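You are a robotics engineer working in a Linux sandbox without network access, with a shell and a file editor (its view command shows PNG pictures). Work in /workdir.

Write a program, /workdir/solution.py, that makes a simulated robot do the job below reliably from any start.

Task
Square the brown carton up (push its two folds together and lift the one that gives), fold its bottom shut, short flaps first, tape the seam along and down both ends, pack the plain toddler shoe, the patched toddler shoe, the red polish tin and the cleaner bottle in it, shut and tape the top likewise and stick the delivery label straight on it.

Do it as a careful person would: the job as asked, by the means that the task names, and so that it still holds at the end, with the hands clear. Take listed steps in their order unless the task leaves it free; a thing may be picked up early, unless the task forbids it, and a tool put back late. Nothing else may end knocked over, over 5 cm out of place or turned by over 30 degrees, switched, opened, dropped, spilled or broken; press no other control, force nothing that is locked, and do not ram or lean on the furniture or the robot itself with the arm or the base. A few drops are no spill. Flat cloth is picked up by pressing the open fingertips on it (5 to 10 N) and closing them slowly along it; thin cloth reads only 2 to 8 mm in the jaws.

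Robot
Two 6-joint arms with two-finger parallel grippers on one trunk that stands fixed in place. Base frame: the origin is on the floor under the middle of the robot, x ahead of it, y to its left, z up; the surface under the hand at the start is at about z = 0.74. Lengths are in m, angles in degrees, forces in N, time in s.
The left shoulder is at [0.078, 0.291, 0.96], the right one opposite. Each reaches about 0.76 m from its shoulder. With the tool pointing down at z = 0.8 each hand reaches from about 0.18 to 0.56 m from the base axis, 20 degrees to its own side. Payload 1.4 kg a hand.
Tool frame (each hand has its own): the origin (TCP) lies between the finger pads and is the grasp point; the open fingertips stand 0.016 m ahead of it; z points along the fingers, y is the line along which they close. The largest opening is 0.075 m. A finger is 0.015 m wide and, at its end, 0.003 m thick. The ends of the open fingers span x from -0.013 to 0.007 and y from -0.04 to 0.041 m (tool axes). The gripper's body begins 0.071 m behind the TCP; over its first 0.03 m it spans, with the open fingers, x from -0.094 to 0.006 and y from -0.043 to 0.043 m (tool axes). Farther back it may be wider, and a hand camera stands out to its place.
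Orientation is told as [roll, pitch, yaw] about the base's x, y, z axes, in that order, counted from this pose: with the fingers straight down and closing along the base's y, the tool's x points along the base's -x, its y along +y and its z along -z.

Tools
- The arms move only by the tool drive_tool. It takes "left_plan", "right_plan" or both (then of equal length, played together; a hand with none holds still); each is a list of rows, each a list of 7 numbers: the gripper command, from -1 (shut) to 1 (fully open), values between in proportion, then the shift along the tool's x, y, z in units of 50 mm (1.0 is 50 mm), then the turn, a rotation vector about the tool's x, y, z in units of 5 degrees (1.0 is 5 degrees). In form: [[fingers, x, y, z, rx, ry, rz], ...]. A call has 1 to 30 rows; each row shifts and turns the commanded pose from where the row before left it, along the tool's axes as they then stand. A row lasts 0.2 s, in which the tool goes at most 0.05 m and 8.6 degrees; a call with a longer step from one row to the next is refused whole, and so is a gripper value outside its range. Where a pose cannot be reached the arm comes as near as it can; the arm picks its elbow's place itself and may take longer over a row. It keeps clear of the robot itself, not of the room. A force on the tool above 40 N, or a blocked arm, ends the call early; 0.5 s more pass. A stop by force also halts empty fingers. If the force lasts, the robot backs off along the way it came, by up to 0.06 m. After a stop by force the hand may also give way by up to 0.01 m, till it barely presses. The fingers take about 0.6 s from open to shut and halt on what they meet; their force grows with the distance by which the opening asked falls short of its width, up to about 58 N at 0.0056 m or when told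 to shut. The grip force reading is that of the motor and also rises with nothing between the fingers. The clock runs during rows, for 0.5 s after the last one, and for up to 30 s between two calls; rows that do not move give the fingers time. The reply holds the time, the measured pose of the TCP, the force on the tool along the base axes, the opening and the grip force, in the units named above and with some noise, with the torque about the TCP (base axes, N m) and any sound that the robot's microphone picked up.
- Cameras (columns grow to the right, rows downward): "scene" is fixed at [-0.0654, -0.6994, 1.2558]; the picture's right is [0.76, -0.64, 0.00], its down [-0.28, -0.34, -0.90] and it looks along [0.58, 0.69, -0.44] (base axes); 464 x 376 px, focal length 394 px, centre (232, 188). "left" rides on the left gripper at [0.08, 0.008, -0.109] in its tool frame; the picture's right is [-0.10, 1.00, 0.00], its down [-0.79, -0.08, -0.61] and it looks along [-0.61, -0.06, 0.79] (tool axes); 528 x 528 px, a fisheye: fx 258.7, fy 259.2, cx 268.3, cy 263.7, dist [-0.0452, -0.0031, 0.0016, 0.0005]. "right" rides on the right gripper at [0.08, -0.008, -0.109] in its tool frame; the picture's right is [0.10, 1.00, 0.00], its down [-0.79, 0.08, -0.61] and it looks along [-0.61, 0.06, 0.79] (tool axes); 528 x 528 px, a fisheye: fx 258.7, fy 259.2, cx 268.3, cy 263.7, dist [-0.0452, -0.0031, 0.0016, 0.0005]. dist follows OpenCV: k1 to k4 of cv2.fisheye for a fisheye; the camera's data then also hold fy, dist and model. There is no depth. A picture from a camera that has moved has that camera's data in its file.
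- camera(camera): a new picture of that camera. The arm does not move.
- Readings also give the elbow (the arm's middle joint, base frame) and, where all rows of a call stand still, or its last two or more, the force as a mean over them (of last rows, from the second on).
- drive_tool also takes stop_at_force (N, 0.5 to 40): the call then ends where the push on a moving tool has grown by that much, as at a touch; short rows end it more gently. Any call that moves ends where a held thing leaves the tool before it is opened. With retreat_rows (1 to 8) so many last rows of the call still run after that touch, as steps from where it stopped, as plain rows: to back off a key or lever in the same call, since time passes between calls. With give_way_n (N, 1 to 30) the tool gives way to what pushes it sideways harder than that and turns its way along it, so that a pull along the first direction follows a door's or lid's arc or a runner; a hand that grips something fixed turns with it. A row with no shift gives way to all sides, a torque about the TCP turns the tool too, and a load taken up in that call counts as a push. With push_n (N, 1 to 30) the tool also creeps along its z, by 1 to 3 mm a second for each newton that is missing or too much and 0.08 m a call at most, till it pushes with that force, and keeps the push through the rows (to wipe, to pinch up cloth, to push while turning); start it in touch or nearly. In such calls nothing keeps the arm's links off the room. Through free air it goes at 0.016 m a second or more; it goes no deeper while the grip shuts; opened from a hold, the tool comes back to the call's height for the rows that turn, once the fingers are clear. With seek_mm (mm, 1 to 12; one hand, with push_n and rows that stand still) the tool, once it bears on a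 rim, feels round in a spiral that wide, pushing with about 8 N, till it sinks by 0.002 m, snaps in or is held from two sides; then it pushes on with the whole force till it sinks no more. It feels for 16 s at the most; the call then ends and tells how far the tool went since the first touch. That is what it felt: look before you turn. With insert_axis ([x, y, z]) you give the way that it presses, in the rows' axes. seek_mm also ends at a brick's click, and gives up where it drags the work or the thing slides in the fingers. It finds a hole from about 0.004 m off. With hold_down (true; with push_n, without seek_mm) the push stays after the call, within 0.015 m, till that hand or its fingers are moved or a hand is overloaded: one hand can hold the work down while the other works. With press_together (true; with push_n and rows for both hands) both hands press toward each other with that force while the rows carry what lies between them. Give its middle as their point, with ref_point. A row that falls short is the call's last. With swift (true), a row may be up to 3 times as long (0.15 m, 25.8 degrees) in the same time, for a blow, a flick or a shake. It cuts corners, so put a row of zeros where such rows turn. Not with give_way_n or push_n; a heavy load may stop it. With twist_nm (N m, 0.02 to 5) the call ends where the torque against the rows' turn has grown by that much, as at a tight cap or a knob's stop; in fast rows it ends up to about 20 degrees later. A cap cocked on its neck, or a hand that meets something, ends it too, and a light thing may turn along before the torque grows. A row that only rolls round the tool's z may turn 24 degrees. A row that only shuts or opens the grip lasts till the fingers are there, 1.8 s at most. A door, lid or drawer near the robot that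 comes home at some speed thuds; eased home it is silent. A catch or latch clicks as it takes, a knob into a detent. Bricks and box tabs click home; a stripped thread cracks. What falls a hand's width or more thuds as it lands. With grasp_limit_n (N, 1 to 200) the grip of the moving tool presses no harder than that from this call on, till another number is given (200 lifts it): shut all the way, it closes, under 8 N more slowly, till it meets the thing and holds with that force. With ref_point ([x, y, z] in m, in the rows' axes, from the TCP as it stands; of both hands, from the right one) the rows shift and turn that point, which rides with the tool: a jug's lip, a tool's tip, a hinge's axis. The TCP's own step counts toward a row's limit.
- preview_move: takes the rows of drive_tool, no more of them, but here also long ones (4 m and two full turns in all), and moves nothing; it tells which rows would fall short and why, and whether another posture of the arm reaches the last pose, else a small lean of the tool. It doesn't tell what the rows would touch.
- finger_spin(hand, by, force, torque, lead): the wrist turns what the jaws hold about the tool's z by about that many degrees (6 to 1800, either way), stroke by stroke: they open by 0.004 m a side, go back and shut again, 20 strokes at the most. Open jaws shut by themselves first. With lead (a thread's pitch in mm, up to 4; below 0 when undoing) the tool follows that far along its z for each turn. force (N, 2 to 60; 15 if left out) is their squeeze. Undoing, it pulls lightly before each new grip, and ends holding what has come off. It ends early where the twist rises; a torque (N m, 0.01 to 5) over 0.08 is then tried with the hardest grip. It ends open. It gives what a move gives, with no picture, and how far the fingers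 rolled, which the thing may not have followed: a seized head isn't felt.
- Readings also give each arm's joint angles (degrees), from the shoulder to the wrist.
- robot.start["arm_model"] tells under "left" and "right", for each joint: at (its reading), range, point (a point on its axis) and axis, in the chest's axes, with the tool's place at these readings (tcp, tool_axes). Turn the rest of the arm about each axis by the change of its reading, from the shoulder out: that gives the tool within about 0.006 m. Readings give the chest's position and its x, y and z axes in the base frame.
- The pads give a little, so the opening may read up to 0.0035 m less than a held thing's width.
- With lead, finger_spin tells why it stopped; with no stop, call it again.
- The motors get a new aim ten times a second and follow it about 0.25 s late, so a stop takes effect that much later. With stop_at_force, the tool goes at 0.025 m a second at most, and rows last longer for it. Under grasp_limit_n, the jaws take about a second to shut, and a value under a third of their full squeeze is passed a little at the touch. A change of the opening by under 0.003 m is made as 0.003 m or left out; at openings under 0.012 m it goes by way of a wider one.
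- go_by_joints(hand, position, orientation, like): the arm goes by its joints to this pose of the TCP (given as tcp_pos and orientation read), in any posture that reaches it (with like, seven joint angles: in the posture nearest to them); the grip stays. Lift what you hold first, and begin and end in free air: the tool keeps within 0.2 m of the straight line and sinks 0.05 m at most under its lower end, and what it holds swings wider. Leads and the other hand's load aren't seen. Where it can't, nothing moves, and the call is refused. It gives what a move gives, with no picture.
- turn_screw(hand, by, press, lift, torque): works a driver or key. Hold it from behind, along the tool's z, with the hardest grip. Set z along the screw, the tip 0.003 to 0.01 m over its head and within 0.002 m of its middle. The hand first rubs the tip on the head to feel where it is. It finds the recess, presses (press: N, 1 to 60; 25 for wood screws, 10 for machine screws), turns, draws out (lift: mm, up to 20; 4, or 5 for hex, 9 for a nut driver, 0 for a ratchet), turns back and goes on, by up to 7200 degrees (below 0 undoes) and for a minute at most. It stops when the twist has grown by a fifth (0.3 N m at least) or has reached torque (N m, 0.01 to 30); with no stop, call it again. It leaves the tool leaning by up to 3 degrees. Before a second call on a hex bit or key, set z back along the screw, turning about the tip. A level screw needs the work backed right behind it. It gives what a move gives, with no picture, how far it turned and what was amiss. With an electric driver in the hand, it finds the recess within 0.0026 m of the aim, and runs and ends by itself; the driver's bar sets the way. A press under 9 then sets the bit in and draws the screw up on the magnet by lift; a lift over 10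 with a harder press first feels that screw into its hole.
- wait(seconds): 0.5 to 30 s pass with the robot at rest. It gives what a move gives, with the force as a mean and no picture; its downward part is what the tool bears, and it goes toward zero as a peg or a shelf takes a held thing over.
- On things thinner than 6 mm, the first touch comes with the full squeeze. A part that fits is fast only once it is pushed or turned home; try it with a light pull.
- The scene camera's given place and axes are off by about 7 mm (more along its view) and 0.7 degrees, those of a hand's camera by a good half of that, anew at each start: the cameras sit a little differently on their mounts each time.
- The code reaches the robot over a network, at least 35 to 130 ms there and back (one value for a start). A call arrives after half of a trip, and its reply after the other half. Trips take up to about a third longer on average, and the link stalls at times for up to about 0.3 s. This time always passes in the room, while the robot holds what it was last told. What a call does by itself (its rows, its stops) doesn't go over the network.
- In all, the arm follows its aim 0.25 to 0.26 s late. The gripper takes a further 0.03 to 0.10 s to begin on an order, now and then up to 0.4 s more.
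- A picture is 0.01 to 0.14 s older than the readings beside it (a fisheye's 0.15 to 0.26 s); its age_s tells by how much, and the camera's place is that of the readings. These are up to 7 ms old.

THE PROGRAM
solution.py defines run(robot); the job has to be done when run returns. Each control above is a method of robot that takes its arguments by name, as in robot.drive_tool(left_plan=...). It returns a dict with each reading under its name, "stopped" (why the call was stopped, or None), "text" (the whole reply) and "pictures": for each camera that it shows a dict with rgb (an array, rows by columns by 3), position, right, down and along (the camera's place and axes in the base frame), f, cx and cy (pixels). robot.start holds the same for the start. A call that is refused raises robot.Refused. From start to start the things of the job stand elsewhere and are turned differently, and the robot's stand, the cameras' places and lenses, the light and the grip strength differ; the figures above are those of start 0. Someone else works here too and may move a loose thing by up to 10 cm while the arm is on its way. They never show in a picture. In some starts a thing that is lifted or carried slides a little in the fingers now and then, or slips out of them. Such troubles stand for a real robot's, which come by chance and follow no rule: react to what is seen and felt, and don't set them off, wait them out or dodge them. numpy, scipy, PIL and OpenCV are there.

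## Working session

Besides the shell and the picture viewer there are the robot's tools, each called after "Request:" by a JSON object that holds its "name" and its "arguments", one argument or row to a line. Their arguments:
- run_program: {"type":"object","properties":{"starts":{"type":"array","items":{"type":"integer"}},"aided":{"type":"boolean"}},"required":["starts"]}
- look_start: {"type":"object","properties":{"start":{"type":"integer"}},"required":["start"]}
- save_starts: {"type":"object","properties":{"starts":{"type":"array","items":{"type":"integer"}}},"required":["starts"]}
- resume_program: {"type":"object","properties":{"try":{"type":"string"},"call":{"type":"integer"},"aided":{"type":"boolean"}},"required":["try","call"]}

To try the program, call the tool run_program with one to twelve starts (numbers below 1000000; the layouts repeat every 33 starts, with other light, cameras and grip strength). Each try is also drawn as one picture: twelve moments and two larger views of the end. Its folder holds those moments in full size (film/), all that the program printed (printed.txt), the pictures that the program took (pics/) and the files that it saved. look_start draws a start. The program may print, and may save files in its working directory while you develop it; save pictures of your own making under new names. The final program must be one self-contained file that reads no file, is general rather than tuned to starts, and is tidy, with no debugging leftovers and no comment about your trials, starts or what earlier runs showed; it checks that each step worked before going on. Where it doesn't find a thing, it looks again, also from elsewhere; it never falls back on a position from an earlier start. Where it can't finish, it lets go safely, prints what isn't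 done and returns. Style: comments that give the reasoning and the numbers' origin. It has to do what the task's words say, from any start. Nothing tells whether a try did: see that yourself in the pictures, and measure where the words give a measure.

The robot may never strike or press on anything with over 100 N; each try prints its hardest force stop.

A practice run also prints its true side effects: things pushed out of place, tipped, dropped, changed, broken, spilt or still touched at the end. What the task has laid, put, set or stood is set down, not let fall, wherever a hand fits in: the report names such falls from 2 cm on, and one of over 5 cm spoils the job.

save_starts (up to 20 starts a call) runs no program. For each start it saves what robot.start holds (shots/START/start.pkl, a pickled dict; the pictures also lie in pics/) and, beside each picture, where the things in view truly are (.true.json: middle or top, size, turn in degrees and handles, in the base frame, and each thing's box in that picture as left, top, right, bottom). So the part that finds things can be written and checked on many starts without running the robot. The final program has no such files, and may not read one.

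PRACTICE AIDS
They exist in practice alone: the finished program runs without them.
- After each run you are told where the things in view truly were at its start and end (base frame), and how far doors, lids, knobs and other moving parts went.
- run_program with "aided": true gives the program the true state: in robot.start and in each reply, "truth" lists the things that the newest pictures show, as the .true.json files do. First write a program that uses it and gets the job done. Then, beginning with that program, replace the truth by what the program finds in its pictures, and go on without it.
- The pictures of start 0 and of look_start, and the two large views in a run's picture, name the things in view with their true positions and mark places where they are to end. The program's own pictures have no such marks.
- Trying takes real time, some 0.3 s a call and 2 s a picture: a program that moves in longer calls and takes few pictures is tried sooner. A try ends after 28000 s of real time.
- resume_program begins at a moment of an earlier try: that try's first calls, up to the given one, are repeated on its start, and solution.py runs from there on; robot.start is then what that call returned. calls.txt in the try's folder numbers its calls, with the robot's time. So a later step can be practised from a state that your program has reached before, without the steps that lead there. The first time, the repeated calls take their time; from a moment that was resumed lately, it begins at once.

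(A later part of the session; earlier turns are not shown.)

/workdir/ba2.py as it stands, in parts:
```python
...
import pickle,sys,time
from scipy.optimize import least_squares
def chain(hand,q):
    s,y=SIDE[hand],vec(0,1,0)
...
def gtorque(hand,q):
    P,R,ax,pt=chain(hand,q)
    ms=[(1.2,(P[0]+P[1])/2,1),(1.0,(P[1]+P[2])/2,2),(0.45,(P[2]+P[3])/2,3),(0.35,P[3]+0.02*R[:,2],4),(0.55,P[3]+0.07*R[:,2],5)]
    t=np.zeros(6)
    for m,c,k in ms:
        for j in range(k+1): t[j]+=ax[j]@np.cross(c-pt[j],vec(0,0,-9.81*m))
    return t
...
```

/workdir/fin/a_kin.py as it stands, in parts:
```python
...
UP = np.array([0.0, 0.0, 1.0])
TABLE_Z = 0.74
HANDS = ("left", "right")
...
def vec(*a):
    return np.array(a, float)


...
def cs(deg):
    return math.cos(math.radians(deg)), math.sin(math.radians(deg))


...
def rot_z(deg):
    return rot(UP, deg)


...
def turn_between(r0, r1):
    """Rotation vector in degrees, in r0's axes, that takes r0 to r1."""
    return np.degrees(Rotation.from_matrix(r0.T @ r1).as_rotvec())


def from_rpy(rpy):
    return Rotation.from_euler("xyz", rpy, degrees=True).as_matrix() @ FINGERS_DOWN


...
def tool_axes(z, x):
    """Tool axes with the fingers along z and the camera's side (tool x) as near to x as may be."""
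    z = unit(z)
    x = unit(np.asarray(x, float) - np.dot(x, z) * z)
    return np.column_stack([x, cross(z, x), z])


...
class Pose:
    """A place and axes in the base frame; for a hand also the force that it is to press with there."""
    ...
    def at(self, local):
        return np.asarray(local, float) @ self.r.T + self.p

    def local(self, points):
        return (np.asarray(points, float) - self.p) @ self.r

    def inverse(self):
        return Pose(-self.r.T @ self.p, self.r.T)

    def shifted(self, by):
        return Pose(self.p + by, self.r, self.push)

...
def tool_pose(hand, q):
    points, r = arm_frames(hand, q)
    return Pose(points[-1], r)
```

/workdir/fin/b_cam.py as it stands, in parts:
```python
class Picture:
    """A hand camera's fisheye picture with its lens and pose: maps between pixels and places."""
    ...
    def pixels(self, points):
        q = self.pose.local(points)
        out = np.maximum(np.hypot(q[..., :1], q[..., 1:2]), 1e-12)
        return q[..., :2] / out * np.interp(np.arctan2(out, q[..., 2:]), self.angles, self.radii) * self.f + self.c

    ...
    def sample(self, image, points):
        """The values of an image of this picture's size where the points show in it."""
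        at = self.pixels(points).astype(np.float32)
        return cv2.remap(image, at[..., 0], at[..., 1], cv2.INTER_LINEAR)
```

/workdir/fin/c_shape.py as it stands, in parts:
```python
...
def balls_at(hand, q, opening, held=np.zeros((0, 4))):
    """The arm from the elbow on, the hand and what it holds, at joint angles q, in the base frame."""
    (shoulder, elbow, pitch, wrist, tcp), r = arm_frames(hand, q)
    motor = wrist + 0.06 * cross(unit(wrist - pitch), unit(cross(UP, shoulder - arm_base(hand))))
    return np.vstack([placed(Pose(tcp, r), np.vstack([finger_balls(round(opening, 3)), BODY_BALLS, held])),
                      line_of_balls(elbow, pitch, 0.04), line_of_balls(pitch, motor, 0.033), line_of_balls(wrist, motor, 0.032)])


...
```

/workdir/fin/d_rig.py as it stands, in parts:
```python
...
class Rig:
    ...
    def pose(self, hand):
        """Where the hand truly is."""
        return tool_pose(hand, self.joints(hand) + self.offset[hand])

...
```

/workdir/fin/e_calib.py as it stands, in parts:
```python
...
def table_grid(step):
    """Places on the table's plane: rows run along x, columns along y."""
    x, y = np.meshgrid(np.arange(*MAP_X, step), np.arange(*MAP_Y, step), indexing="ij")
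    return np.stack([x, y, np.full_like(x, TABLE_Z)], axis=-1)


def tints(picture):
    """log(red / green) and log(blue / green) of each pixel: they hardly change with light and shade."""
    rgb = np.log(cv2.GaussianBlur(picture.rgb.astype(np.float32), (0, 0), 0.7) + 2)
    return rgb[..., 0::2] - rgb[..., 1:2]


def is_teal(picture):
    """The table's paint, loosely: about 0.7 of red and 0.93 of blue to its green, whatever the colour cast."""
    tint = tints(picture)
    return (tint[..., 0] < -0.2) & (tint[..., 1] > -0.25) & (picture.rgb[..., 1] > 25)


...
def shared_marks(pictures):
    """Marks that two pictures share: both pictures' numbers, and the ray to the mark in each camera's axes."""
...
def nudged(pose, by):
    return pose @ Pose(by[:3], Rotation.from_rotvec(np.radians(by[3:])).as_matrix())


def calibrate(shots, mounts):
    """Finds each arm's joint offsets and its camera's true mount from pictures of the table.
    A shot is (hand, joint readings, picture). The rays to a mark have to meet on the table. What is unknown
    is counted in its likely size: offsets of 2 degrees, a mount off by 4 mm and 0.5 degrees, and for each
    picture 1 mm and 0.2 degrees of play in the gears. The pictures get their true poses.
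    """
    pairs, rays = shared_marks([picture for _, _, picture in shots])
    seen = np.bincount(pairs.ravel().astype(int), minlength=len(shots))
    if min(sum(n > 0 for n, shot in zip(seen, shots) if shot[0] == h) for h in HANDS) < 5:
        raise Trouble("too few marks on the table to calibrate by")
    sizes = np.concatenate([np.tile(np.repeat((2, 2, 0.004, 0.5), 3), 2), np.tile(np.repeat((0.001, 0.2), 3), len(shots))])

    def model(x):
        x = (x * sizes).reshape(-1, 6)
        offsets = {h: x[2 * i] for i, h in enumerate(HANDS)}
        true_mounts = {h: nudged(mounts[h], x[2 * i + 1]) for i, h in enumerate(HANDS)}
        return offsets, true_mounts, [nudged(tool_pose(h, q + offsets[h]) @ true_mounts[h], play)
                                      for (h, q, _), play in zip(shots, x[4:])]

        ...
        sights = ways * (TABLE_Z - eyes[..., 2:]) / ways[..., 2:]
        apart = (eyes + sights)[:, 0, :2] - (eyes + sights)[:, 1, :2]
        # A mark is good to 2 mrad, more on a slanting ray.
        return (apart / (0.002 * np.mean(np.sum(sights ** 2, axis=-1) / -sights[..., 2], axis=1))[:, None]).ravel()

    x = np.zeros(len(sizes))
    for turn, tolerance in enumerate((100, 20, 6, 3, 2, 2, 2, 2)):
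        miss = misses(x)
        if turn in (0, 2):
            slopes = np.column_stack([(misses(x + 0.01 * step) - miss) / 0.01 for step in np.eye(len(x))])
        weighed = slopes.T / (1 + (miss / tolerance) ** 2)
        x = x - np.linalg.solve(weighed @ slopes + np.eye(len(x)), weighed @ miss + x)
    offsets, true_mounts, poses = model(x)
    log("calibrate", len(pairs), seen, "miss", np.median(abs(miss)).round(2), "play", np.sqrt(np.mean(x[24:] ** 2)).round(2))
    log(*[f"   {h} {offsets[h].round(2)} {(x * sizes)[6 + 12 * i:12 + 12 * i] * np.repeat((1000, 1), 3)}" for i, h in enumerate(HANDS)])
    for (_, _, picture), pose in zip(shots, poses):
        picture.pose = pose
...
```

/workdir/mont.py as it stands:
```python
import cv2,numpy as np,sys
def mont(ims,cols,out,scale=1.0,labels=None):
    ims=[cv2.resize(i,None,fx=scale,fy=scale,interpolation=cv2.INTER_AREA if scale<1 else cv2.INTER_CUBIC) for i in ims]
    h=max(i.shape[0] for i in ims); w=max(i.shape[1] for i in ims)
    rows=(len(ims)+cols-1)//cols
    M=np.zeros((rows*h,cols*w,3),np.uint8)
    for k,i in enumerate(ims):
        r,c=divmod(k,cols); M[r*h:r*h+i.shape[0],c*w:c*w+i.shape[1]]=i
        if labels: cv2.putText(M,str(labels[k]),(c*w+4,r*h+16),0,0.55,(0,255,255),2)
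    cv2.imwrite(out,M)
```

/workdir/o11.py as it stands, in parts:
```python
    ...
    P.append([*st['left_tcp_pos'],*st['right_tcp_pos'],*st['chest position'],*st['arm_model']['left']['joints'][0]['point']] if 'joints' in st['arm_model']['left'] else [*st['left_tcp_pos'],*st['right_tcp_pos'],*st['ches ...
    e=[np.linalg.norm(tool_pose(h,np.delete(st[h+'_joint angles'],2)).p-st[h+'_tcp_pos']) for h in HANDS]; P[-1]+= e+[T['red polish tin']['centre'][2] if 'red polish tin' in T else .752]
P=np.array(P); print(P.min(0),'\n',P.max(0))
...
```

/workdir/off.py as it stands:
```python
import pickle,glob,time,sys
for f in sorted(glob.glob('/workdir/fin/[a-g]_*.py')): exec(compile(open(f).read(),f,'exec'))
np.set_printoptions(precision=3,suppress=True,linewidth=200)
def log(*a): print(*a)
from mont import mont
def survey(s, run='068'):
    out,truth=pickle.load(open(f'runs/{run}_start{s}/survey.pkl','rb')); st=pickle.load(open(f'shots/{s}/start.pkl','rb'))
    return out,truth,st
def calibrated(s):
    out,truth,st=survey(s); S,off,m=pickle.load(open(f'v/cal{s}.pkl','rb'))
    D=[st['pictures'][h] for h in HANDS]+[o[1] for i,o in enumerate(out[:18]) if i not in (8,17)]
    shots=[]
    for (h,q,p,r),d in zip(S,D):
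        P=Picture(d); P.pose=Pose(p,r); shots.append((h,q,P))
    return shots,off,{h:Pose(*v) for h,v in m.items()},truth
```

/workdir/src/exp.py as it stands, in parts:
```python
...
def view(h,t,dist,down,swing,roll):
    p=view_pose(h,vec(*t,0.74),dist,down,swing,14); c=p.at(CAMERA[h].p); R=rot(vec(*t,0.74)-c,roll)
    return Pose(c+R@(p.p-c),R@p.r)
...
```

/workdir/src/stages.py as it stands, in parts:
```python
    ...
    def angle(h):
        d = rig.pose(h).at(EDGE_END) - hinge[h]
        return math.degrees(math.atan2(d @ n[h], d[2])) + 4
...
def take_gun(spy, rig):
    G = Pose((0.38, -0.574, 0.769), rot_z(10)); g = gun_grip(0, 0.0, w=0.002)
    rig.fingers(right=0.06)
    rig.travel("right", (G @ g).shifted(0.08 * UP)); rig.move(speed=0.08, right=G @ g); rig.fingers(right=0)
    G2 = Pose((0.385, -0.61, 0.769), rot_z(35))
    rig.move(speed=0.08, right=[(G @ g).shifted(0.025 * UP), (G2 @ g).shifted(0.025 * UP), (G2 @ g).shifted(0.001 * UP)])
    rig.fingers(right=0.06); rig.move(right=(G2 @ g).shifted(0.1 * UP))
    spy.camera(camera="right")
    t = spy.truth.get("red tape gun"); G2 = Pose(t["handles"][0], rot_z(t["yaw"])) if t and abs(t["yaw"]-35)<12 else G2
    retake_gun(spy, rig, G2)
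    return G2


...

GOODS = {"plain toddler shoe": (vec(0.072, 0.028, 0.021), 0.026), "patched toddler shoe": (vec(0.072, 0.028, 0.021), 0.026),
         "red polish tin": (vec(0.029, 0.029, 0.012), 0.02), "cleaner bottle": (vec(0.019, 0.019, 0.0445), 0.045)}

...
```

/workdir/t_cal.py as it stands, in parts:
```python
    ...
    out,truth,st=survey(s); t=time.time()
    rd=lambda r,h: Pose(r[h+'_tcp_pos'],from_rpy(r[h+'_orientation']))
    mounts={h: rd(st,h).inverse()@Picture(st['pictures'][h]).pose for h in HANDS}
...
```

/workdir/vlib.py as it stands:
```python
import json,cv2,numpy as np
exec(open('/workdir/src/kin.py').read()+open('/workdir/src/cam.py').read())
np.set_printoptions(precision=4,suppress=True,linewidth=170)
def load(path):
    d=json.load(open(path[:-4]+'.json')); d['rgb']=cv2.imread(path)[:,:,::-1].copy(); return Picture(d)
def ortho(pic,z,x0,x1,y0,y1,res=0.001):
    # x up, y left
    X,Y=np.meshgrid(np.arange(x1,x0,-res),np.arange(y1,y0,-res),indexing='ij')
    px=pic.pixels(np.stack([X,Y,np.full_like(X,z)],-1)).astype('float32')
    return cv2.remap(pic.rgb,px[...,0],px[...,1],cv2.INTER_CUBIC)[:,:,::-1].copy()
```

View /workdir/v/m1.png

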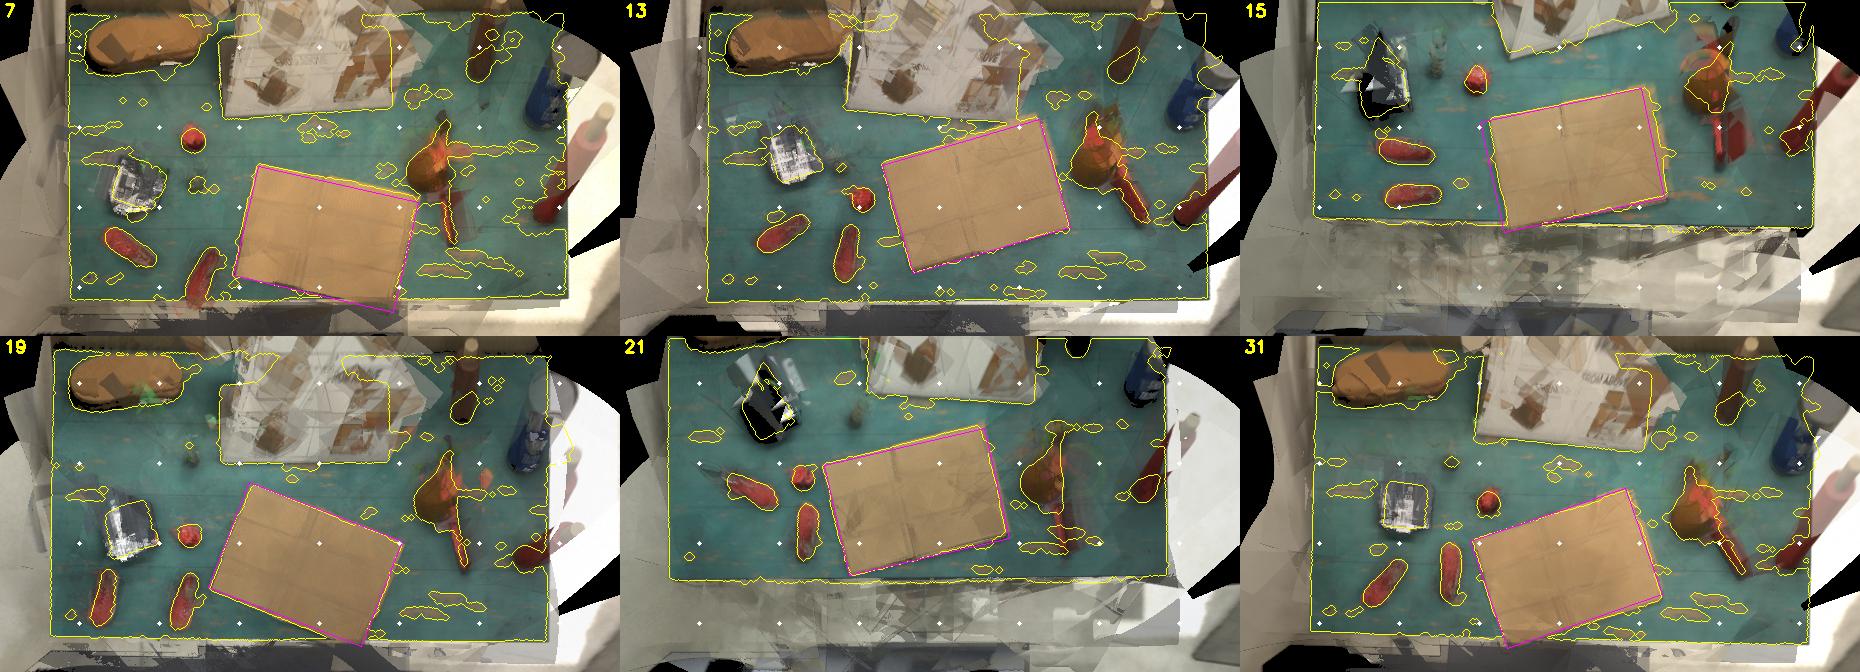

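```bash
cd /workdir && python3 - <<'E'
from vlib import *
R=[]
for s in range(33):
    e=[];k=[]
    for c in ['scene','left','right']:
        p=load(f'shots/{s}/pics/000_{c}.png'); o=ortho(p,0.74,0.05,0.9,-0.5,0.4,0.004).astype(float)+2
        t=(o[...,2]/o[...,1]<.82)&(o[...,0]/o[...,1]>.78)&(o[...,1]>27); t=ndimage.binary_opening(t,iterations=2)
        xs=[0.9-0.004*np.flatnonzero(col).max() for col in t.T if col.any()]
        e.append(np.percentile(xs,15))
    R.append((round(e[0],2),s,np.round(e[1:],2).tolist()))
print(sorted(R))
E
```

```text
[(np.float64(0.14), 7, [0.16, 0.18]), (np.float64(0.15), 4, [0.16, 0.16]), (np.float64(0.17), 19, [0.17, 0.16]), (np.float64(0.17), 31, [0.14, 0.17]), (np.float64(0.18), 5, [0.16, 0.18]), (np.float64(0.19), 25, [0.15, 0.15]), (np.float64(0.22), 2, [0.22, 0.22]), (np.float64(0.22), 10, [0.23, 0.2]), (np.float64(0.22), 13, [0.15, 0.15]), (np.float64(0.22), 18, [0.23, 0.2]), (np.float64(0.22), 24, [0.21, 0.24]), (np.float64(0.24), 3, [0.23, 0.22]), (np.float64(0.24), 32, [0.2, 0.22]), (np.float64(0.25), 6, [0.26, 0.26]), (np.float64(0.26), 9, [0.27, 0.26]), (np.float64(0.26), 11, [0.28, 0.23]), (np.float64(0.26), 20, [0.26, 0.25]), (np.float64(0.27), 0, [0.27, 0.26]), (np.float64(0.27), 1, [0.27, 0.27]), (np.float64(0.27), 14, [0.27, 0.24]), (np.float64(0.27), 17, [0.09, 0.27]), (np.float64(0.27), 23, [0.22, 0.2]), (np.float64(0.27), 28, [0.26, 0.25]), (np.float64(0.27), 29, [0.26, 0.26]), (np.float64(0.3), 12, [0.21, 0.26]), (np.float64(0.3), 27, [0.32, 0.3]), (np.float64(0.31), 8, [0.3, 0.28]), (np.float64(0.31), 21, [0.32, 0.3]), (np.float64(0.31), 26, [0.3, 0.31]), (np.float64(0.32), 16, [0.3, 0.3]), (np.float64(0.36), 15, [0.31, 0.36]), (np.float64(0.36), 30, [0.34, 0.35]), (np.float64(0.44), 22, [0.22, 0.21])]
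```

```bash
cd /workdir
python3 - <<'E'
exec(open('off.py').read())
ims=[]
def patch(p,frame,z,a,b,res=0.0008):
    u,v=np.meshgrid(np.arange(*a,res),np.arange(b[1],b[0],-res)); g=frame.at(np.stack([u,v,np.full_like(u,z)],-1))
    im=p.sample(p.rgb,g)[:,:,::-1].copy()
    for x in np.arange(np.ceil(a[0]/.02)*.02,a[1],.02):
        for y in np.arange(np.ceil(b[0]/.02)*.02,b[1],.02): cv2.circle(im,(int(round((x-a[0])/res)),int(round((b[1]-y)/res))),1,(255,255,0) if abs(x)+abs(y)>1e-6 else (0,255,255),-1)
    return im
def best(shots,c,n):
    def q(p):
        l=p.pose.local(c); px=p.pixels(c); d=np.linalg.norm(l)
        return (p.pose.p[2]-c[2])/d/d**.5 if l[2]/d>.65 and px[1]<215 else -1
    return sorted([p for _,_,p in shots],key=q)[::-1][:n]
for s in (7,13,19):
    shots,off,m,T=calibrated(s)
    for n in ('plain toddler shoe','patched toddler shoe'):
        t=T[n]; F=Pose((*t['centre'][:2],.74),rot_z(t['yaw']+90))
        for p in best(shots,F.p,2): ims.append(patch(p,F,0.03,(-.09,.09),(-.05,.05),0.0006))
rows=[np.hstack(ims[i:i+6]) for i in (0,6)]; ims=[]
for s in (7,13,19):
    shots,off,m,T=calibrated(s); t=T['red tape gun']; F=Pose((*t['handles'][0][:2],.74),rot_z(t['yaw'])); print(t)
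    p=best(shots,F.at((.1,0,0)),1)[0]; ims.append(patch(p,F,0.045,(-.09,.27),(-.08,.1),0.0006))
rows.append(np.hstack(ims)); ims=[]
for s in (7,13,19):
    shots,off,m,T=calibrated(s); t=T['delivery label']; F=Pose((*t['centre'][:2],.74),rot_z(t['yaw']+90))
    for p in best(shots,F.p,2): ims.append(patch(p,F,0.075,(-.08,.1),(-.07,.07),0.0006))
print(T['label feeder'],T['delivery label'],T['cleaner bottle'],T['red polish tin'],T['plain toddler shoe'])
rows.append(np.hstack(ims)); w=min(r.shape[1] for r in rows)
cv2.imwrite('v/m1.png',np.vstack([r[:,:w] for r in rows]))
E
```

```text
{'name': 'red tape gun', 'centre': [0.445, -0.488, 0.769], 'size': [0.307, 0.125, 0.058], 'yaw': 9.0, 'tilt': 0, 'foot_top_z': [0.74, 0.798], 'handles': [[0.355, -0.521, 0.769]]}
{'name': 'red tape gun', 'centre': [0.471, -0.608, 0.769], 'size': [0.307, 0.125, 0.058], 'yaw': 31.0, 'tilt': 0, 'foot_top_z': [0.74, 0.798], 'handles': [[0.4, -0.67, 0.769]]}
{'name': 'red tape gun', 'centre': [0.479, -0.504, 0.769], 'size': [0.307, 0.125, 0.058], 'yaw': 15.0, 'tilt': 0, 'foot_top_z': [0.74, 0.798], 'handles': [[0.393, -0.544, 0.769]]}
{'name': 'label feeder', 'centre': [0.433, 0.266, 0.777], 'size': [0.12, 0.118, 0.075], 'yaw': -75.0, 'tilt': 0, 'foot_top_z': [0.74, 0.815]} {'name': 'delivery label', 'centre': [0.408, 0.26, 0.815], 'size': [0.076, 0.114, 0.0], 'yaw': -75.0, 'tilt': 0, 'foot_top_z': [0.814, 0.816]} {'name': 'cleaner bottle', 'centre': [0.611, 0.121, 0.784], 'size': [0.038, 0.038, 0.089], 'yaw': -178.0, 'tilt': 0, 'foot_top_z': [0.74, 0.829]} {'name': 'red polish tin', 'centre': [0.422, 0.126, 0.752], 'size': [0.058, 0.058, 0.024], 'yaw': -95.0, 'tilt': 0, 'foot_top_z': [0.74, 0.764]} {'name': 'plain toddler shoe', 'centre': [0.267, 0.332, 0.761], 'size': [0.055, 0.144, 0.042], 'yaw':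 79.0, 'tilt': 0, 'foot_top_z': [0.74, 0.782]}
```

View /workdir/v/m1.png

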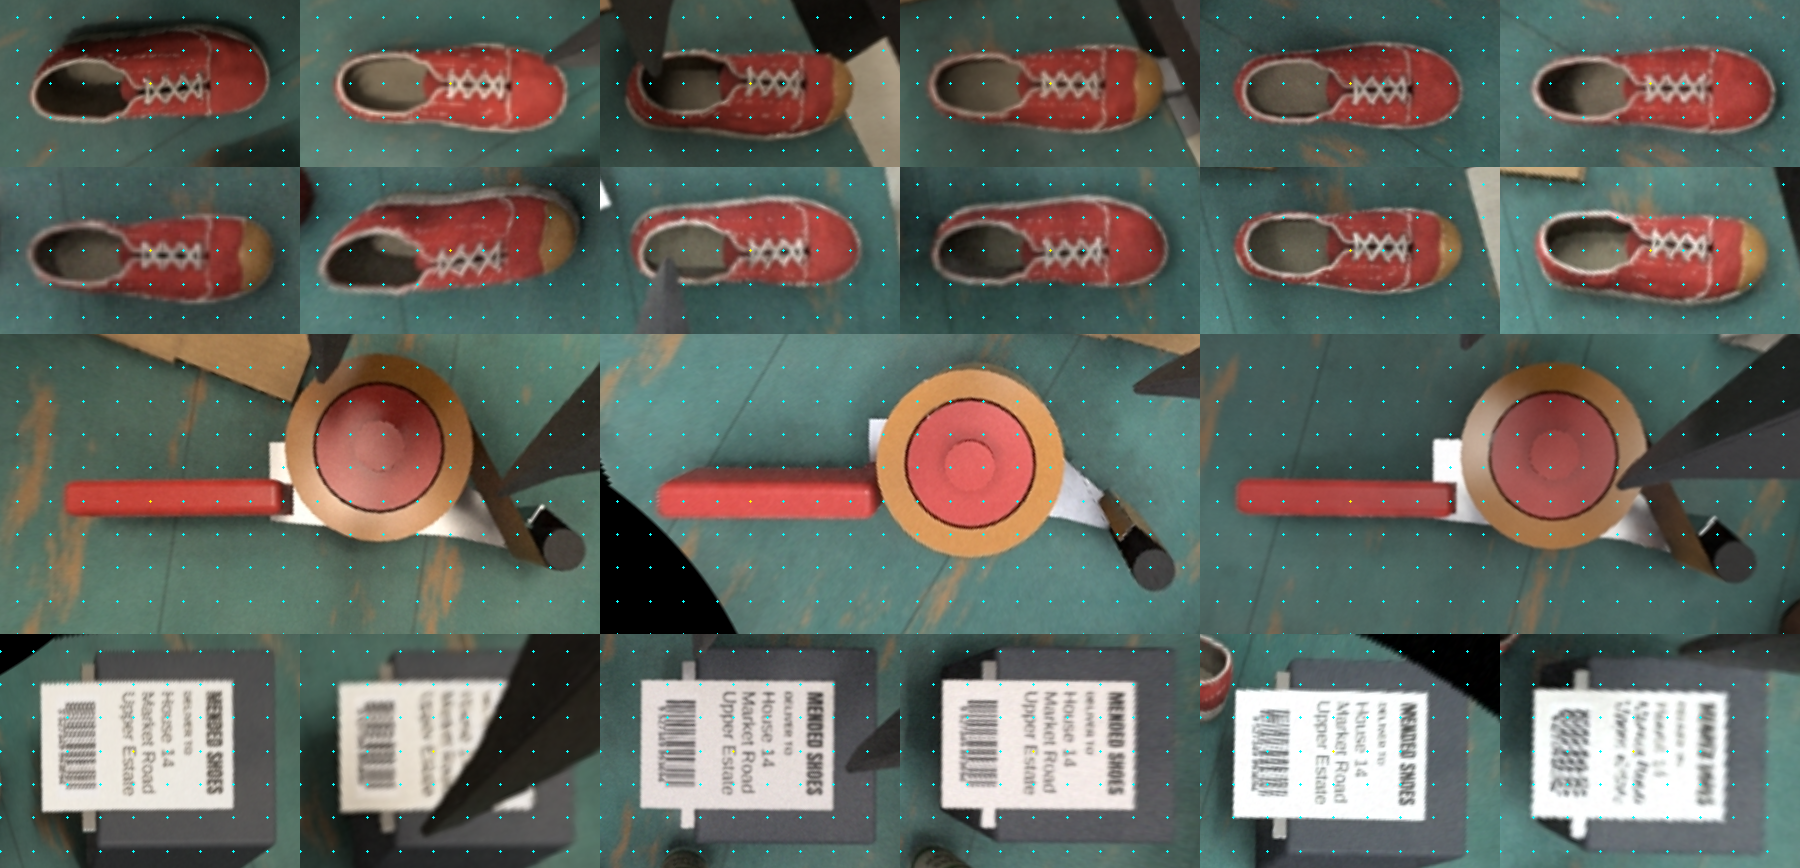

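```bash
cd /workdir && python3 - <<'E'
exec(open('off.py').read())
H=np.zeros((300,400))
for s in (7,13,15,19,21,31):
    shots,off,m,T=calibrated(s)
    for h in HANDS:
        P=[p for hh,q,p in shots if hh==h]
        t0=np.median(np.vstack([tints(p)[is_teal(p)] for p in P]),axis=0)
        for p in P:
            t=(tints(p)-t0)[p.rgb[...,1]>22]
            H+=np.histogram2d(t[:,1],t[:,0],bins=(300,400),range=((-1.1,.4),(-.5,1.5)))[0]
im=cv2.applyColorMap(np.clip(np.log(H+1)*28,0,255).astype('uint8'),cv2.COLORMAP_INFERNO); im=cv2.resize(im,None,fx=2,fy=2)
for u in np.arange(-.4,1.5,.2): cv2.line(im,(int((u+.5)*400),0),(int((u+.5)*400),600),(90,90,90)); cv2.putText(im,'%.1f'%u,(int((u+.5)*400),12),0,.4,(255,255,255))
for v in np.arange(-1,.4,.2): cv2.line(im,(0,int((v+1.1)*400)),(800,int((v+1.1)*400)),(90,90,90)); cv2.putText(im,'%.1f'%v,(0,int((v+1.1)*400)),0,.4,(255,255,255))
cv2.imwrite('v/m1.png',im)
E
```

```text
(no output)
```

View /workdir/v/m1.png

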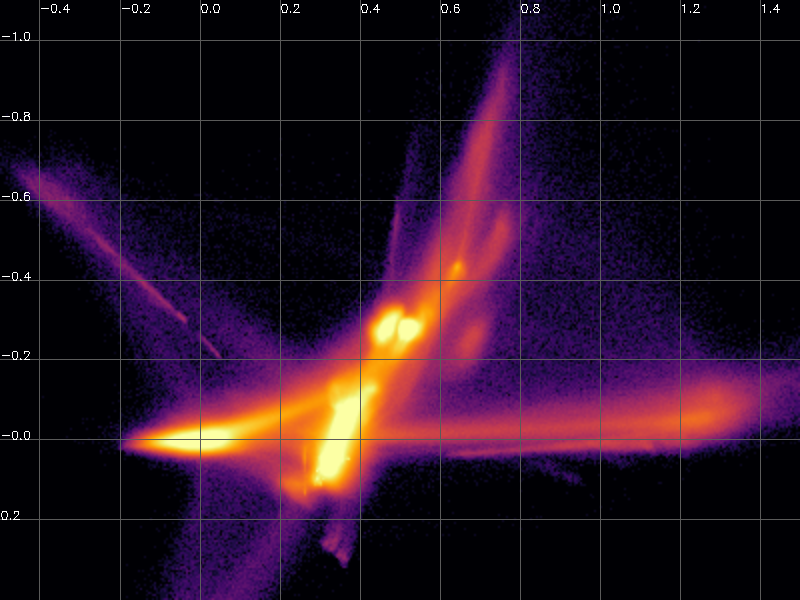

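```bash
cd /workdir && cat > fin/f_see.py <<'E'


def table_tint(pictures):
    return np.median(np.vstack([tints(picture)[is_teal(picture)] for picture in pictures]), axis=0)


def sort_colours(picture, table, arms):
    """Gives the picture its map of colours, told from the table's own tint; the robot's arms count as none.

    From the table's tint, greys lie at (0.33, 0), card at (0.52, -0.28), red at (1.2, -0.05) and the
    bottle's cap at (-0.3, -0.55); the limits lie between these.
    """
    u, v = np.moveaxis(tints(picture) - table, -1, 0)
    light = cv2.GaussianBlur(picture.rgb[..., 1].astype(np.float32), (0, 0), 0.7)
    hidden = np.zeros(u.shape, np.uint8)
    away = np.linalg.norm(arms[:, :3] - picture.pose.p, axis=1)
    ahead = (picture.pose.local(arms[:, :3])[:, 2] > 0.2 * away) & (away > 2 * arms[:, 3])
    for at, size in zip(picture.pixels(arms[ahead, :3]), (arms[ahead, 3] + 0.005) / away[ahead] * picture.f[0]):
        cv2.circle(hidden, tuple(at.astype(int).tolist()), int(1.1 * size), 1, -1)
    lit = picture.rgb.max(axis=-1) > 20
    teal = lit & (u < 0.17) & (abs(v + 0.02) < 0.13)
    red = lit & (u > 0.65) & (v > 0.06 - 0.3 * u)
    brown = lit & (u > 0.36) & (v < -0.17) & ~red
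    green = lit & (u < 0.12) & (v < -0.22)
    bare = np.median(light[teal]) if teal.any() else 100
    grey = (abs(u - 0.33) < 0.14) & (abs(v) < 0.17)
    white = grey & (light > 1.35 * bare) & (hidden == 0)
    dark = (light < 1.1 * bare) & (light > 8) & (hidden == 0)
    picture.colours = {"teal": teal, "red": red, "brown": brown, "green": green, "white": white, "dark": dark}
    picture.hidden = hidden


class View:
    """One place of a picture as a pinhole camera would see it, so that straight edges are straight."""

    HALF = 110  # pixels

    def __init__(self, picture, centre, radius, table):
        ray = centre - picture.pose.p
        self.picture, self.pose = picture, Pose(picture.pose.p, tool_axes(ray, picture.pose.r[:, 0]))
        self.f = self.HALF / math.tan(math.asin(min(radius / np.linalg.norm(ray), 0.88)))
        across = (np.arange(2 * self.HALF + 1) - self.HALF) / self.f
        x, y = np.meshgrid(across, across)
        rays = np.stack([x, y, np.ones_like(x)], axis=-1) @ self.pose.r.T
        self.at = picture.pixels(self.pose.p + rays).astype(np.float32)
        # Wall, soles and tape are brown too, so brown only tells of the carton where the table is behind it.
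        self.over_table = table(self.pose.p + rays * (TABLE_Z - self.pose.p[2]) / np.minimum(rays[..., 2:], -1e-3))
        self.maps = {}

    def worth(self, weights):
        """What each pixel tells for a part whose colours count by these weights."""
        if weights not in self.maps:
            self.maps[weights] = sum(weight * (self.over_table if name == "brown" else 1) * cv2.remap(
                self.picture.colours[name].astype(np.float32), self.at[..., 0], self.at[..., 1], cv2.INTER_LINEAR)
                for name, weight in weights).astype(np.float32)
        return self.maps[weights]

    def outline(self, solids):
        mask = np.zeros(self.at.shape[:2], np.uint8)
        for corners in solids:
            q = self.pose.local(corners)
            at = np.clip(q[:, :2] / np.maximum(q[:, 2:], 0.01) * self.f + self.HALF, -3000, 3000)
            cv2.fillConvexPoly(mask, cv2.convexHull(np.round(16 * at).astype(np.int32)), 1, shift=4)
        return mask

    def score(self, parts):
        total = 0.0
        for solids, weights in parts:
            mask = self.outline(solids)
            total += cv2.mean(self.worth(weights), mask)[0] * cv2.countNonZero(mask)
        return total


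def climb(score, start, steps, halvings):
    """Compass search: it copes with a score that counts whole pixels."""
    x, best, steps = np.array(start, float), score(start), np.array(steps, float)
    for _ in range(halvings):
        for _ in range(12):
            before = x
            for move in np.diag(steps)[steps > 0]:
                for sign in (1, -1):
                    value = score(x + sign * move)
                    if value > best:
                        x, best = x + sign * move, value
                        break
            if before is x:
                break
            value = score(2 * x - before)
            if value > best:
                x, best = 2 * x - before, value
        steps /= 2
    return x, best


def cuboid(xs, ys, zs):
    return np.array(list(itertools.product(xs, ys, zs)), float)


def drum(x, y, radius, zs):
    return np.array([(x + radius * cs(a)[0], y + radius * cs(a)[1], z) for a in range(0, 360, 20) for z in zs])


def mirrored(points):
    return np.array([(x, side * y, z) for x, y, z in points for side in (1, -1)])


def level(x, y, turn):
    return Pose((x, y, TABLE_Z), rot_z(turn))


def counts(**weights):
    return tuple(weights.items())


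# A thing's looks: parts, each a list of convex solids in the thing's own frame (on the table, under its middle)
# with the weights that the colours count by inside their outline. All sizes were measured in the pictures.
SHOE_LOOKS = [([mirrored([(-0.072, 0.008, 0.003), (-0.058, 0.021, 0.003), (0.025, 0.0275, 0.003), (0.055, 0.024, 0.003),
                          (0.072, 0.009, 0.005), (0.06, 0.014, 0.018), (0.025, 0.018, 0.026), (-0.005, 0.006, 0.04),
                          (-0.055, 0.017, 0.039), (-0.068, 0.006, 0.042)])], counts(red=1, teal=-1)),
              ([mirrored([(-0.06, 0.005, 0.039), (-0.048, 0.012, 0.037), (-0.025, 0.012, 0.035)])], counts(red=-2))]
TIN_LOOKS = [([drum(0, 0, 0.029, (0, 0.024))], counts(red=1, teal=-1))]
BOTTLE_LOOKS = [([drum(0, 0, 0.019, (0, 0.058))], counts(white=0.5, green=0.5, teal=-1)),
                ([drum(0, 0, 0.012, (0.072, 0.089))], counts(green=2, teal=-1))]
LABEL_LOOKS = [([cuboid((-0.057, 0.057), (-0.038, 0.038), (0.075,))], counts(white=1, dark=-0.7))]
GUN_LOOKS = [([cuboid((-0.0595, 0.07), (-0.011, 0.011), (0.012, 0.046)), drum(0.125, 0.026, 0.038, (0.056,))], counts(red=1, teal=-1)),
             ([drum(0.125, 0.026, 0.055, (0.006, 0.054)), drum(0.235, -0.035, 0.0125, (0.004, 0.054))], counts(teal=-1))]
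FLAT_LOOKS = [([cuboid((-0.206, 0.206), (-0.1405, 0.1405), (0, 0.008))], counts(brown=1, teal=-1))]


def standing(looks):
    """The model of a thing of fixed shape that stands on the table at (x, y, turn)."""
    return lambda x: [([level(*x).at(solid) for solid in solids], weights) for solids, weights in looks]


def fit(pictures, model, guess, steps, table, leeway=0.03, most=3, halvings=6):
    """Moves a model till it covers its colours best, in the pictures that show the place best.

    Returns its numbers and how well they agree: 1 where all of its outline has the right colour.
    """
    corners = np.vstack([solid for solids, _ in model(guess) for solid in solids])
    centre = (corners.min(axis=0) + corners.max(axis=0)) / 2
    radius = np.linalg.norm(corners - centre, axis=1).max() + leeway

    def shows(picture):
        at = picture.pixels(np.vstack([corners, centre]))
        inside = np.linalg.norm(at - picture.c, axis=1) < 250
        column, row = np.clip(at.astype(int), 0, np.array(picture.hidden.shape) - 1).T
        ray = centre - picture.pose.p
        return np.mean(inside & (picture.hidden[row, column] == 0)) ** 2 * -ray[2] / (ray @ ray)

    views = [View(picture, centre, radius, table) for picture in sorted(pictures, key=shows)[-most:] if shows(picture) > 0.1]
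    if not views:
        return np.array(guess, float), 0.0
    areas = [max(cv2.countNonZero(view.outline(model(guess)[0][0])), 1) for view in views]

    def score(x):
        parts = model(x)
        return np.mean([view.score(parts) / area for view, area in zip(views, areas)])

    return climb(score, guess, steps, halvings)


def spots(pictures, colour, height, size):
    """Places where most pictures show a colour at this height, the likeliest first."""
    grid = table_grid(0.005) + height * UP
    votes, seen = 0.0, 0.5
    for picture in pictures:
        near = np.linalg.norm(grid - picture.pose.p, axis=-1) < 0.65
        shown = near * picture.sample(((picture.hidden == 0) & (picture.rgb.max(axis=-1) > 20)).astype(np.float32), grid)
        votes, seen = votes + shown * picture.sample(picture.colours[colour].astype(np.float32), grid), seen + shown
    share = ndimage.gaussian_filter(votes / seen, size / 0.015)
    peaks = (share == ndimage.maximum_filter(share, int(size / 0.005) | 1)) & (share > 0.12)
    return grid[peaks][np.argsort(-share[peaks]), :2]
E
cat >> off.py <<'E'
def prepared(s):
    shots,off,m,T=calibrated(s)
    for h in HANDS:
        t=table_tint([p for hh,q,p in shots if hh==h])
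        for hh,q,p in shots:
            if hh==h: sort_colours(p,t,np.vstack([balls_at(h,q+off[h],.075)]))
    return shots,off,m,T
def overlay(p,parts,centre,radius,size=260):
    v=View(p,centre,radius,lambda x:1); im=cv2.remap(p.rgb,v.at[...,0],v.at[...,1],cv2.INTER_CUBIC)[:,:,::-1].copy()
    k=size/im.shape[0]; im=cv2.resize(im,(size,size),interpolation=cv2.INTER_CUBIC)
    for (solids,_),col in zip(parts,[(0,255,255),(255,0,255),(255,255,0)]):
        for c in cv2.findContours(v.outline(solids),cv2.RETR_LIST,cv2.CHAIN_APPROX_NONE)[0]: cv2.polylines(im,[((c+.5)*k-.5).round().astype(np.int32)],True,col,1)
    return im
def truths(T):
    R={}
    for n in ('plain toddler shoe','patched toddler shoe','red polish tin','cleaner bottle','delivery label'): R[n]=vec(*T[n]['centre'][:2],T[n]['yaw']+90)
    t=T['red tape gun']; R['gun']=vec(*t['handles'][0][:2],t['yaw'])
    c=T['inside']; e=vec(*cs(c['yaw'])); f=vec(-e[1],e[0]); R['flat']=vec(*(np.array(c['top'][:2])+0.049*f+0.085*e),c['yaw'])
    return R
E
cat > t_fit.py <<'E'
exec(open('off.py').read())
LK={'plain toddler shoe':SHOE_LOOKS,'patched toddler shoe':SHOE_LOOKS,'red polish tin':TIN_LOOKS,'cleaner bottle':BOTTLE_LOOKS,'delivery label':LABEL_LOOKS,'gun':GUN_LOOKS,'flat':FLAT_LOOKS}
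for s in (7,13,15,19,21,31):
    shots,off,m,T=prepared(s); R=truths(T); o=str(s); t=time.time()
    for n,x0 in R.items():
        x,q=fit([p for _,_,p in shots],standing(LK[n]),x0,(.01,.01,0 if n[0] in 'rc' else 5),lambda p:1)
        o+=' | %s %d %d %.1f q%.2f'%(n[:3],*np.round((x-x0)[:2]*1000),(x-x0)[2],q)
    print(o,round(time.time()-t,1))
E
python3 t_fit.py
```

```text
7 | pla 3 3 -1.1 q0.54 | pat 1 -1 1.4 q0.50 | red 2 3 0.0 q0.84 | cle 2 2 0.0 q1.15 | del 1 3 0.0 q0.63 | gun 10 4 0.8 q0.77 | fla 5 -1 0.9 q0.85 0.2
13 | pla -1 6 -0.6 q0.53 | pat -1 3 -0.3 q0.49 | red 1 3 0.0 q0.87 | cle 1 3 0.0 q1.07 | del 1 4 -0.3 q0.97 | gun 4 3 0.0 q0.77 | fla 3 0 -0.2 q0.88 0.2
15 | pla 10 -12 -3.6 q0.56 | pat 8 -12 -2.2 q0.48 | red 5 -18 0.0 q0.60 | cle 8 -19 0.0 q0.53 | del 8 -16 -1.4 q0.74 | gun -3 -15 -1.2 q0.61 | fla 2 -20 -0.8 q0.69 0.2
19 | pla -2 1 -2.0 q0.55 | pat -4 -2 0.0 q0.49 | red -4 -3 0.0 q0.88 | cle -3 -5 0.0 q1.00 | del -2 -3 -1.2 q0.91 | gun -7 1 -1.1 q0.80 | fla -5 -4 0.0 q0.91 0.2
21 | pla -3 5 0.8 q0.58 | pat -3 3 1.6 q0.48 | red -1 5 0.0 q0.88 | cle 2 4 0.0 q0.63 | del -4 5 0.6 q0.97 | gun 6 3 0.3 q0.78 | fla 2 3 1.1 q0.90 0.2
31 | pla 5 0 -2.5 q0.54 | pat 3 -4 -1.4 q0.49 | red 0 -8 0.0 q0.86 | cle 3 -10 0.0 q0.98 | del 6 -6 -1.9 q0.92 | gun -11 -4 -0.6 q0.83 | fla -6 -5 -1.2 q0.86 0.2
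```

```bash
cd /workdir && cat > t_true.py <<'E'
exec(open('off.py').read())
exec(open('t_fit.py').read().split('\n')[1])
src=open('fin/e_calib.py').read().replace("np.repeat((0.001, 0.2), 3)","np.repeat((0.006, 1.0), 3)").replace("if turn in (0, 2)","if True")
exec(src); log=lambda *a:0
OUT={}
for s in (7,13,15,19,21,31):
    shots,off,m,T=prepared(s); R=truths(T); P=[p for _,_,p in shots]
    pairs,rays=shared_marks(P); shared=shared_marks; shared_marks=lambda _:(pairs,rays)
    out,truth,st=survey(s); rd=lambda r,h: Pose(r[h+'_tcp_pos'],from_rpy(r[h+'_orientation']))
    mounts={h: rd(st,h).inverse()@Picture(st['pictures'][h]).pose for h in HANDS}
    calibrate(shots,mounts); shared_marks=shared
    A=[];B=[]
    for n,x0 in R.items():
        x,q=fit(P,standing(LK[n]),x0,(.01,.01,0 if n[0] in 'rc' else 5),lambda p:1,most=5); A.append(complex(*x[:2])); B.append(complex(*x0[:2]))
    A=np.array(A);B=np.array(B); k=np.polyfit(A,B,1); print(s,'scale %.4f rot %.2f'%(abs(k[0]),np.degrees(np.angle(k[0]))),'res',np.round((np.polyval(k,A)-B)*1000,0))
    seen=np.bincount(pairs.ravel(),minlength=len(P)); O=[]
    for (h,q,p),n in zip(shots,seen):
        c=np.polyval(k,complex(*p.pose.p[:2])); O.append((h,q,vec(c.real,c.imag,.74+(p.pose.p[2]-.74)*abs(k[0])),rot_z(np.degrees(np.angle(k[0])))@p.pose.r,n))
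    OUT[s]=(O,{h:(v.p,v.r) for h,v in mounts.items()},pairs,rays)
pickle.dump(OUT,open('v/trueposes.pkl','wb'))
E
python3 t_true.py
cat > t_model.py <<'E'
exec(open('off.py').read())
exec(open('ba2.py').read().split('for s in')[0].split('least_squares\n')[1])
OUT=pickle.load(open('v/trueposes.pkl','rb'))
def fitarm(D,mount,terms):
    def f(x):
        out=[]
        for h,q,p,r,n,tq,dr in D:
            dq=x[:6].copy()
            if 'c' in terms: dq+=x[12:18]*tq/vec(1,4,4,1,1,1)
            if 'b' in terms: dq+=x[18:24]*np.tanh(tq/0.05)*.2
            if 'd' in terms: dq+=x[24:30]*dr*.2
            if 's' in terms: dq+=x[30:36]*(q-vec(0,20,90,60,90,0))/100
            c=nudged(tool_pose(h,q+dq)@mount,x[6:12]*np.repeat((.002,.25),3))
            if 'g' in terms: c=c.shifted(x[36:39]*.005)
            out+=[*(c.p-p)*1000,*turn_between(r,c.r)*5]
        return np.concatenate([out,x*0.5])
    x=np.zeros(39);f0=f(x);J=np.array([(f(x+d*0.01)-f0)/0.01 for d in np.eye(39)]).T
    for it in range(3): x=x-np.linalg.solve(J.T@J,J.T@f(x))
    return x,f(x)[:-39].reshape(-1,6),f(x)@f(x)+np.linalg.slogdet(J.T@J/.25)[1]
for terms in ['','g','c','b','d','s','cd','ds','cds','cdsg']:
    E=[];X=[];L=0
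    for s,(O,mounts,_,_) in OUT.items():
        for hand in HANDS:
            D=[];prev=None
            for h,q,p,r,n in O:
                if h!=hand: continue
                dr=np.sign(q-prev) if prev is not None else np.zeros(6); prev=q if len(D) or dr.any() else vec(-10,-10,75,70,90,0)
                if n>30: D.append((h,q,p,r,n,gtorque(h,q),dr))
            x,e,l=fitarm(D,Pose(*mounts[hand]),terms); E.append(e);X.append(x);L+=l
    E=np.vstack(E);X=np.array(X); print(terms,'mm',E[:,:3].std(0).round(2),'deg',(E[:,3:].std(0)/5).round(2),'evid',round(L))
    if len(terms)==4: print(X.mean(0)[:36].reshape(6,6).round(2),X.mean(0)[36:],'\n',X.std(0)[:36].reshape(6,6).round(2),X.std(0)[36:])
E
python3 t_model.py
```

```text
7 scale 1.0041 rot -0.43 res [ 1.+2.j -2.-0.j  0.-1.j -1.-1.j -0.-0.j  1.+0.j  1.+0.j]
13 scale 0.9953 rot -0.39 res [ 0.+1.j -1.-0.j -0.+0.j -0.-0.j  0.-0.j  0.+1.j  0.-2.j]
15 scale 1.0001 rot 1.04 res [ 2.+2.j  0.+1.j -1.-0.j  0.-1.j -2.-0.j  0.+1.j  0.-3.j]
19 scale 1.0030 rot 0.16 res [ 0.+2.j -1.-1.j -0.-0.j  1.-1.j -0.-0.j  0.+2.j -0.-1.j]
21 scale 0.9986 rot -0.47 res [ 0.+2.j -1.+0.j  1.+1.j  0.-1.j -1.-1.j  0.+1.j  1.-2.j]
31 scale 0.9966 rot 1.02 res [-1.+2.j -1.-0.j -1.-1.j  1.-1.j  1.-0.j  1.+1.j -0.-0.j]
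 mm [2.31 1.99 1.87] deg [0.25 0.33 0.3 ] evid 2849
g mm [0.99 1.1  1.45] deg [0.24 0.32 0.3 ] evid 2051
c mm [2.26 1.99 1.47] deg [0.23 0.28 0.26] evid 2727
b mm [2.23 1.97 1.8 ] deg [0.23 0.28 0.28] evid 2729
d mm [1.88 1.8  1.56] deg [0.24 0.28 0.3 ] evid 2653
s mm [1.66 1.58 1.54] deg [0.23 0.32 0.26] evid 2517
cd mm [1.78 1.68 1.41] deg [0.23 0.28 0.27] evid 2616
ds mm [1.48 1.52 1.39] deg [0.23 0.3  0.24] evid 2532
cds mm [1.45 1.5  1.37] deg [0.23 0.29 0.24] evid 2581
cdsg mm [0.81 0.88 1.12] deg [0.22 0.22 0.21] evid 2184
[[ 0.07  0.19 -0.02  0.08  0.32  0.91]
 [ 0.88  0.21 -0.93 -0.57  0.31 -0.05]
 [ 0.   -0.05 -0.04  0.29 -0.4   0.  ]
 [ 0.    0.    0.    0.    0.    0.  ]
 [-0.5   0.01  0.31 -0.   -0.08 -0.4 ]
 [ 0.44  0.01 -0.28 -0.2   0.34 -0.03]] [-0.279  0.151 -0.458] 
 [[0.45 0.84 0.72 1.14 1.42 2.15]
 [1.48 1.11 1.87 1.15 0.5  0.56]
 [0.   0.36 0.54 0.54 0.34 0.  ]
 [0.   0.   0.   0.   0.   0.  ]
 [0.39 0.71 0.94 0.75 0.51 0.29]
 [0.27 0.49 0.4  0.4  0.65 0.13]] [1.02  0.566 0.258]
```

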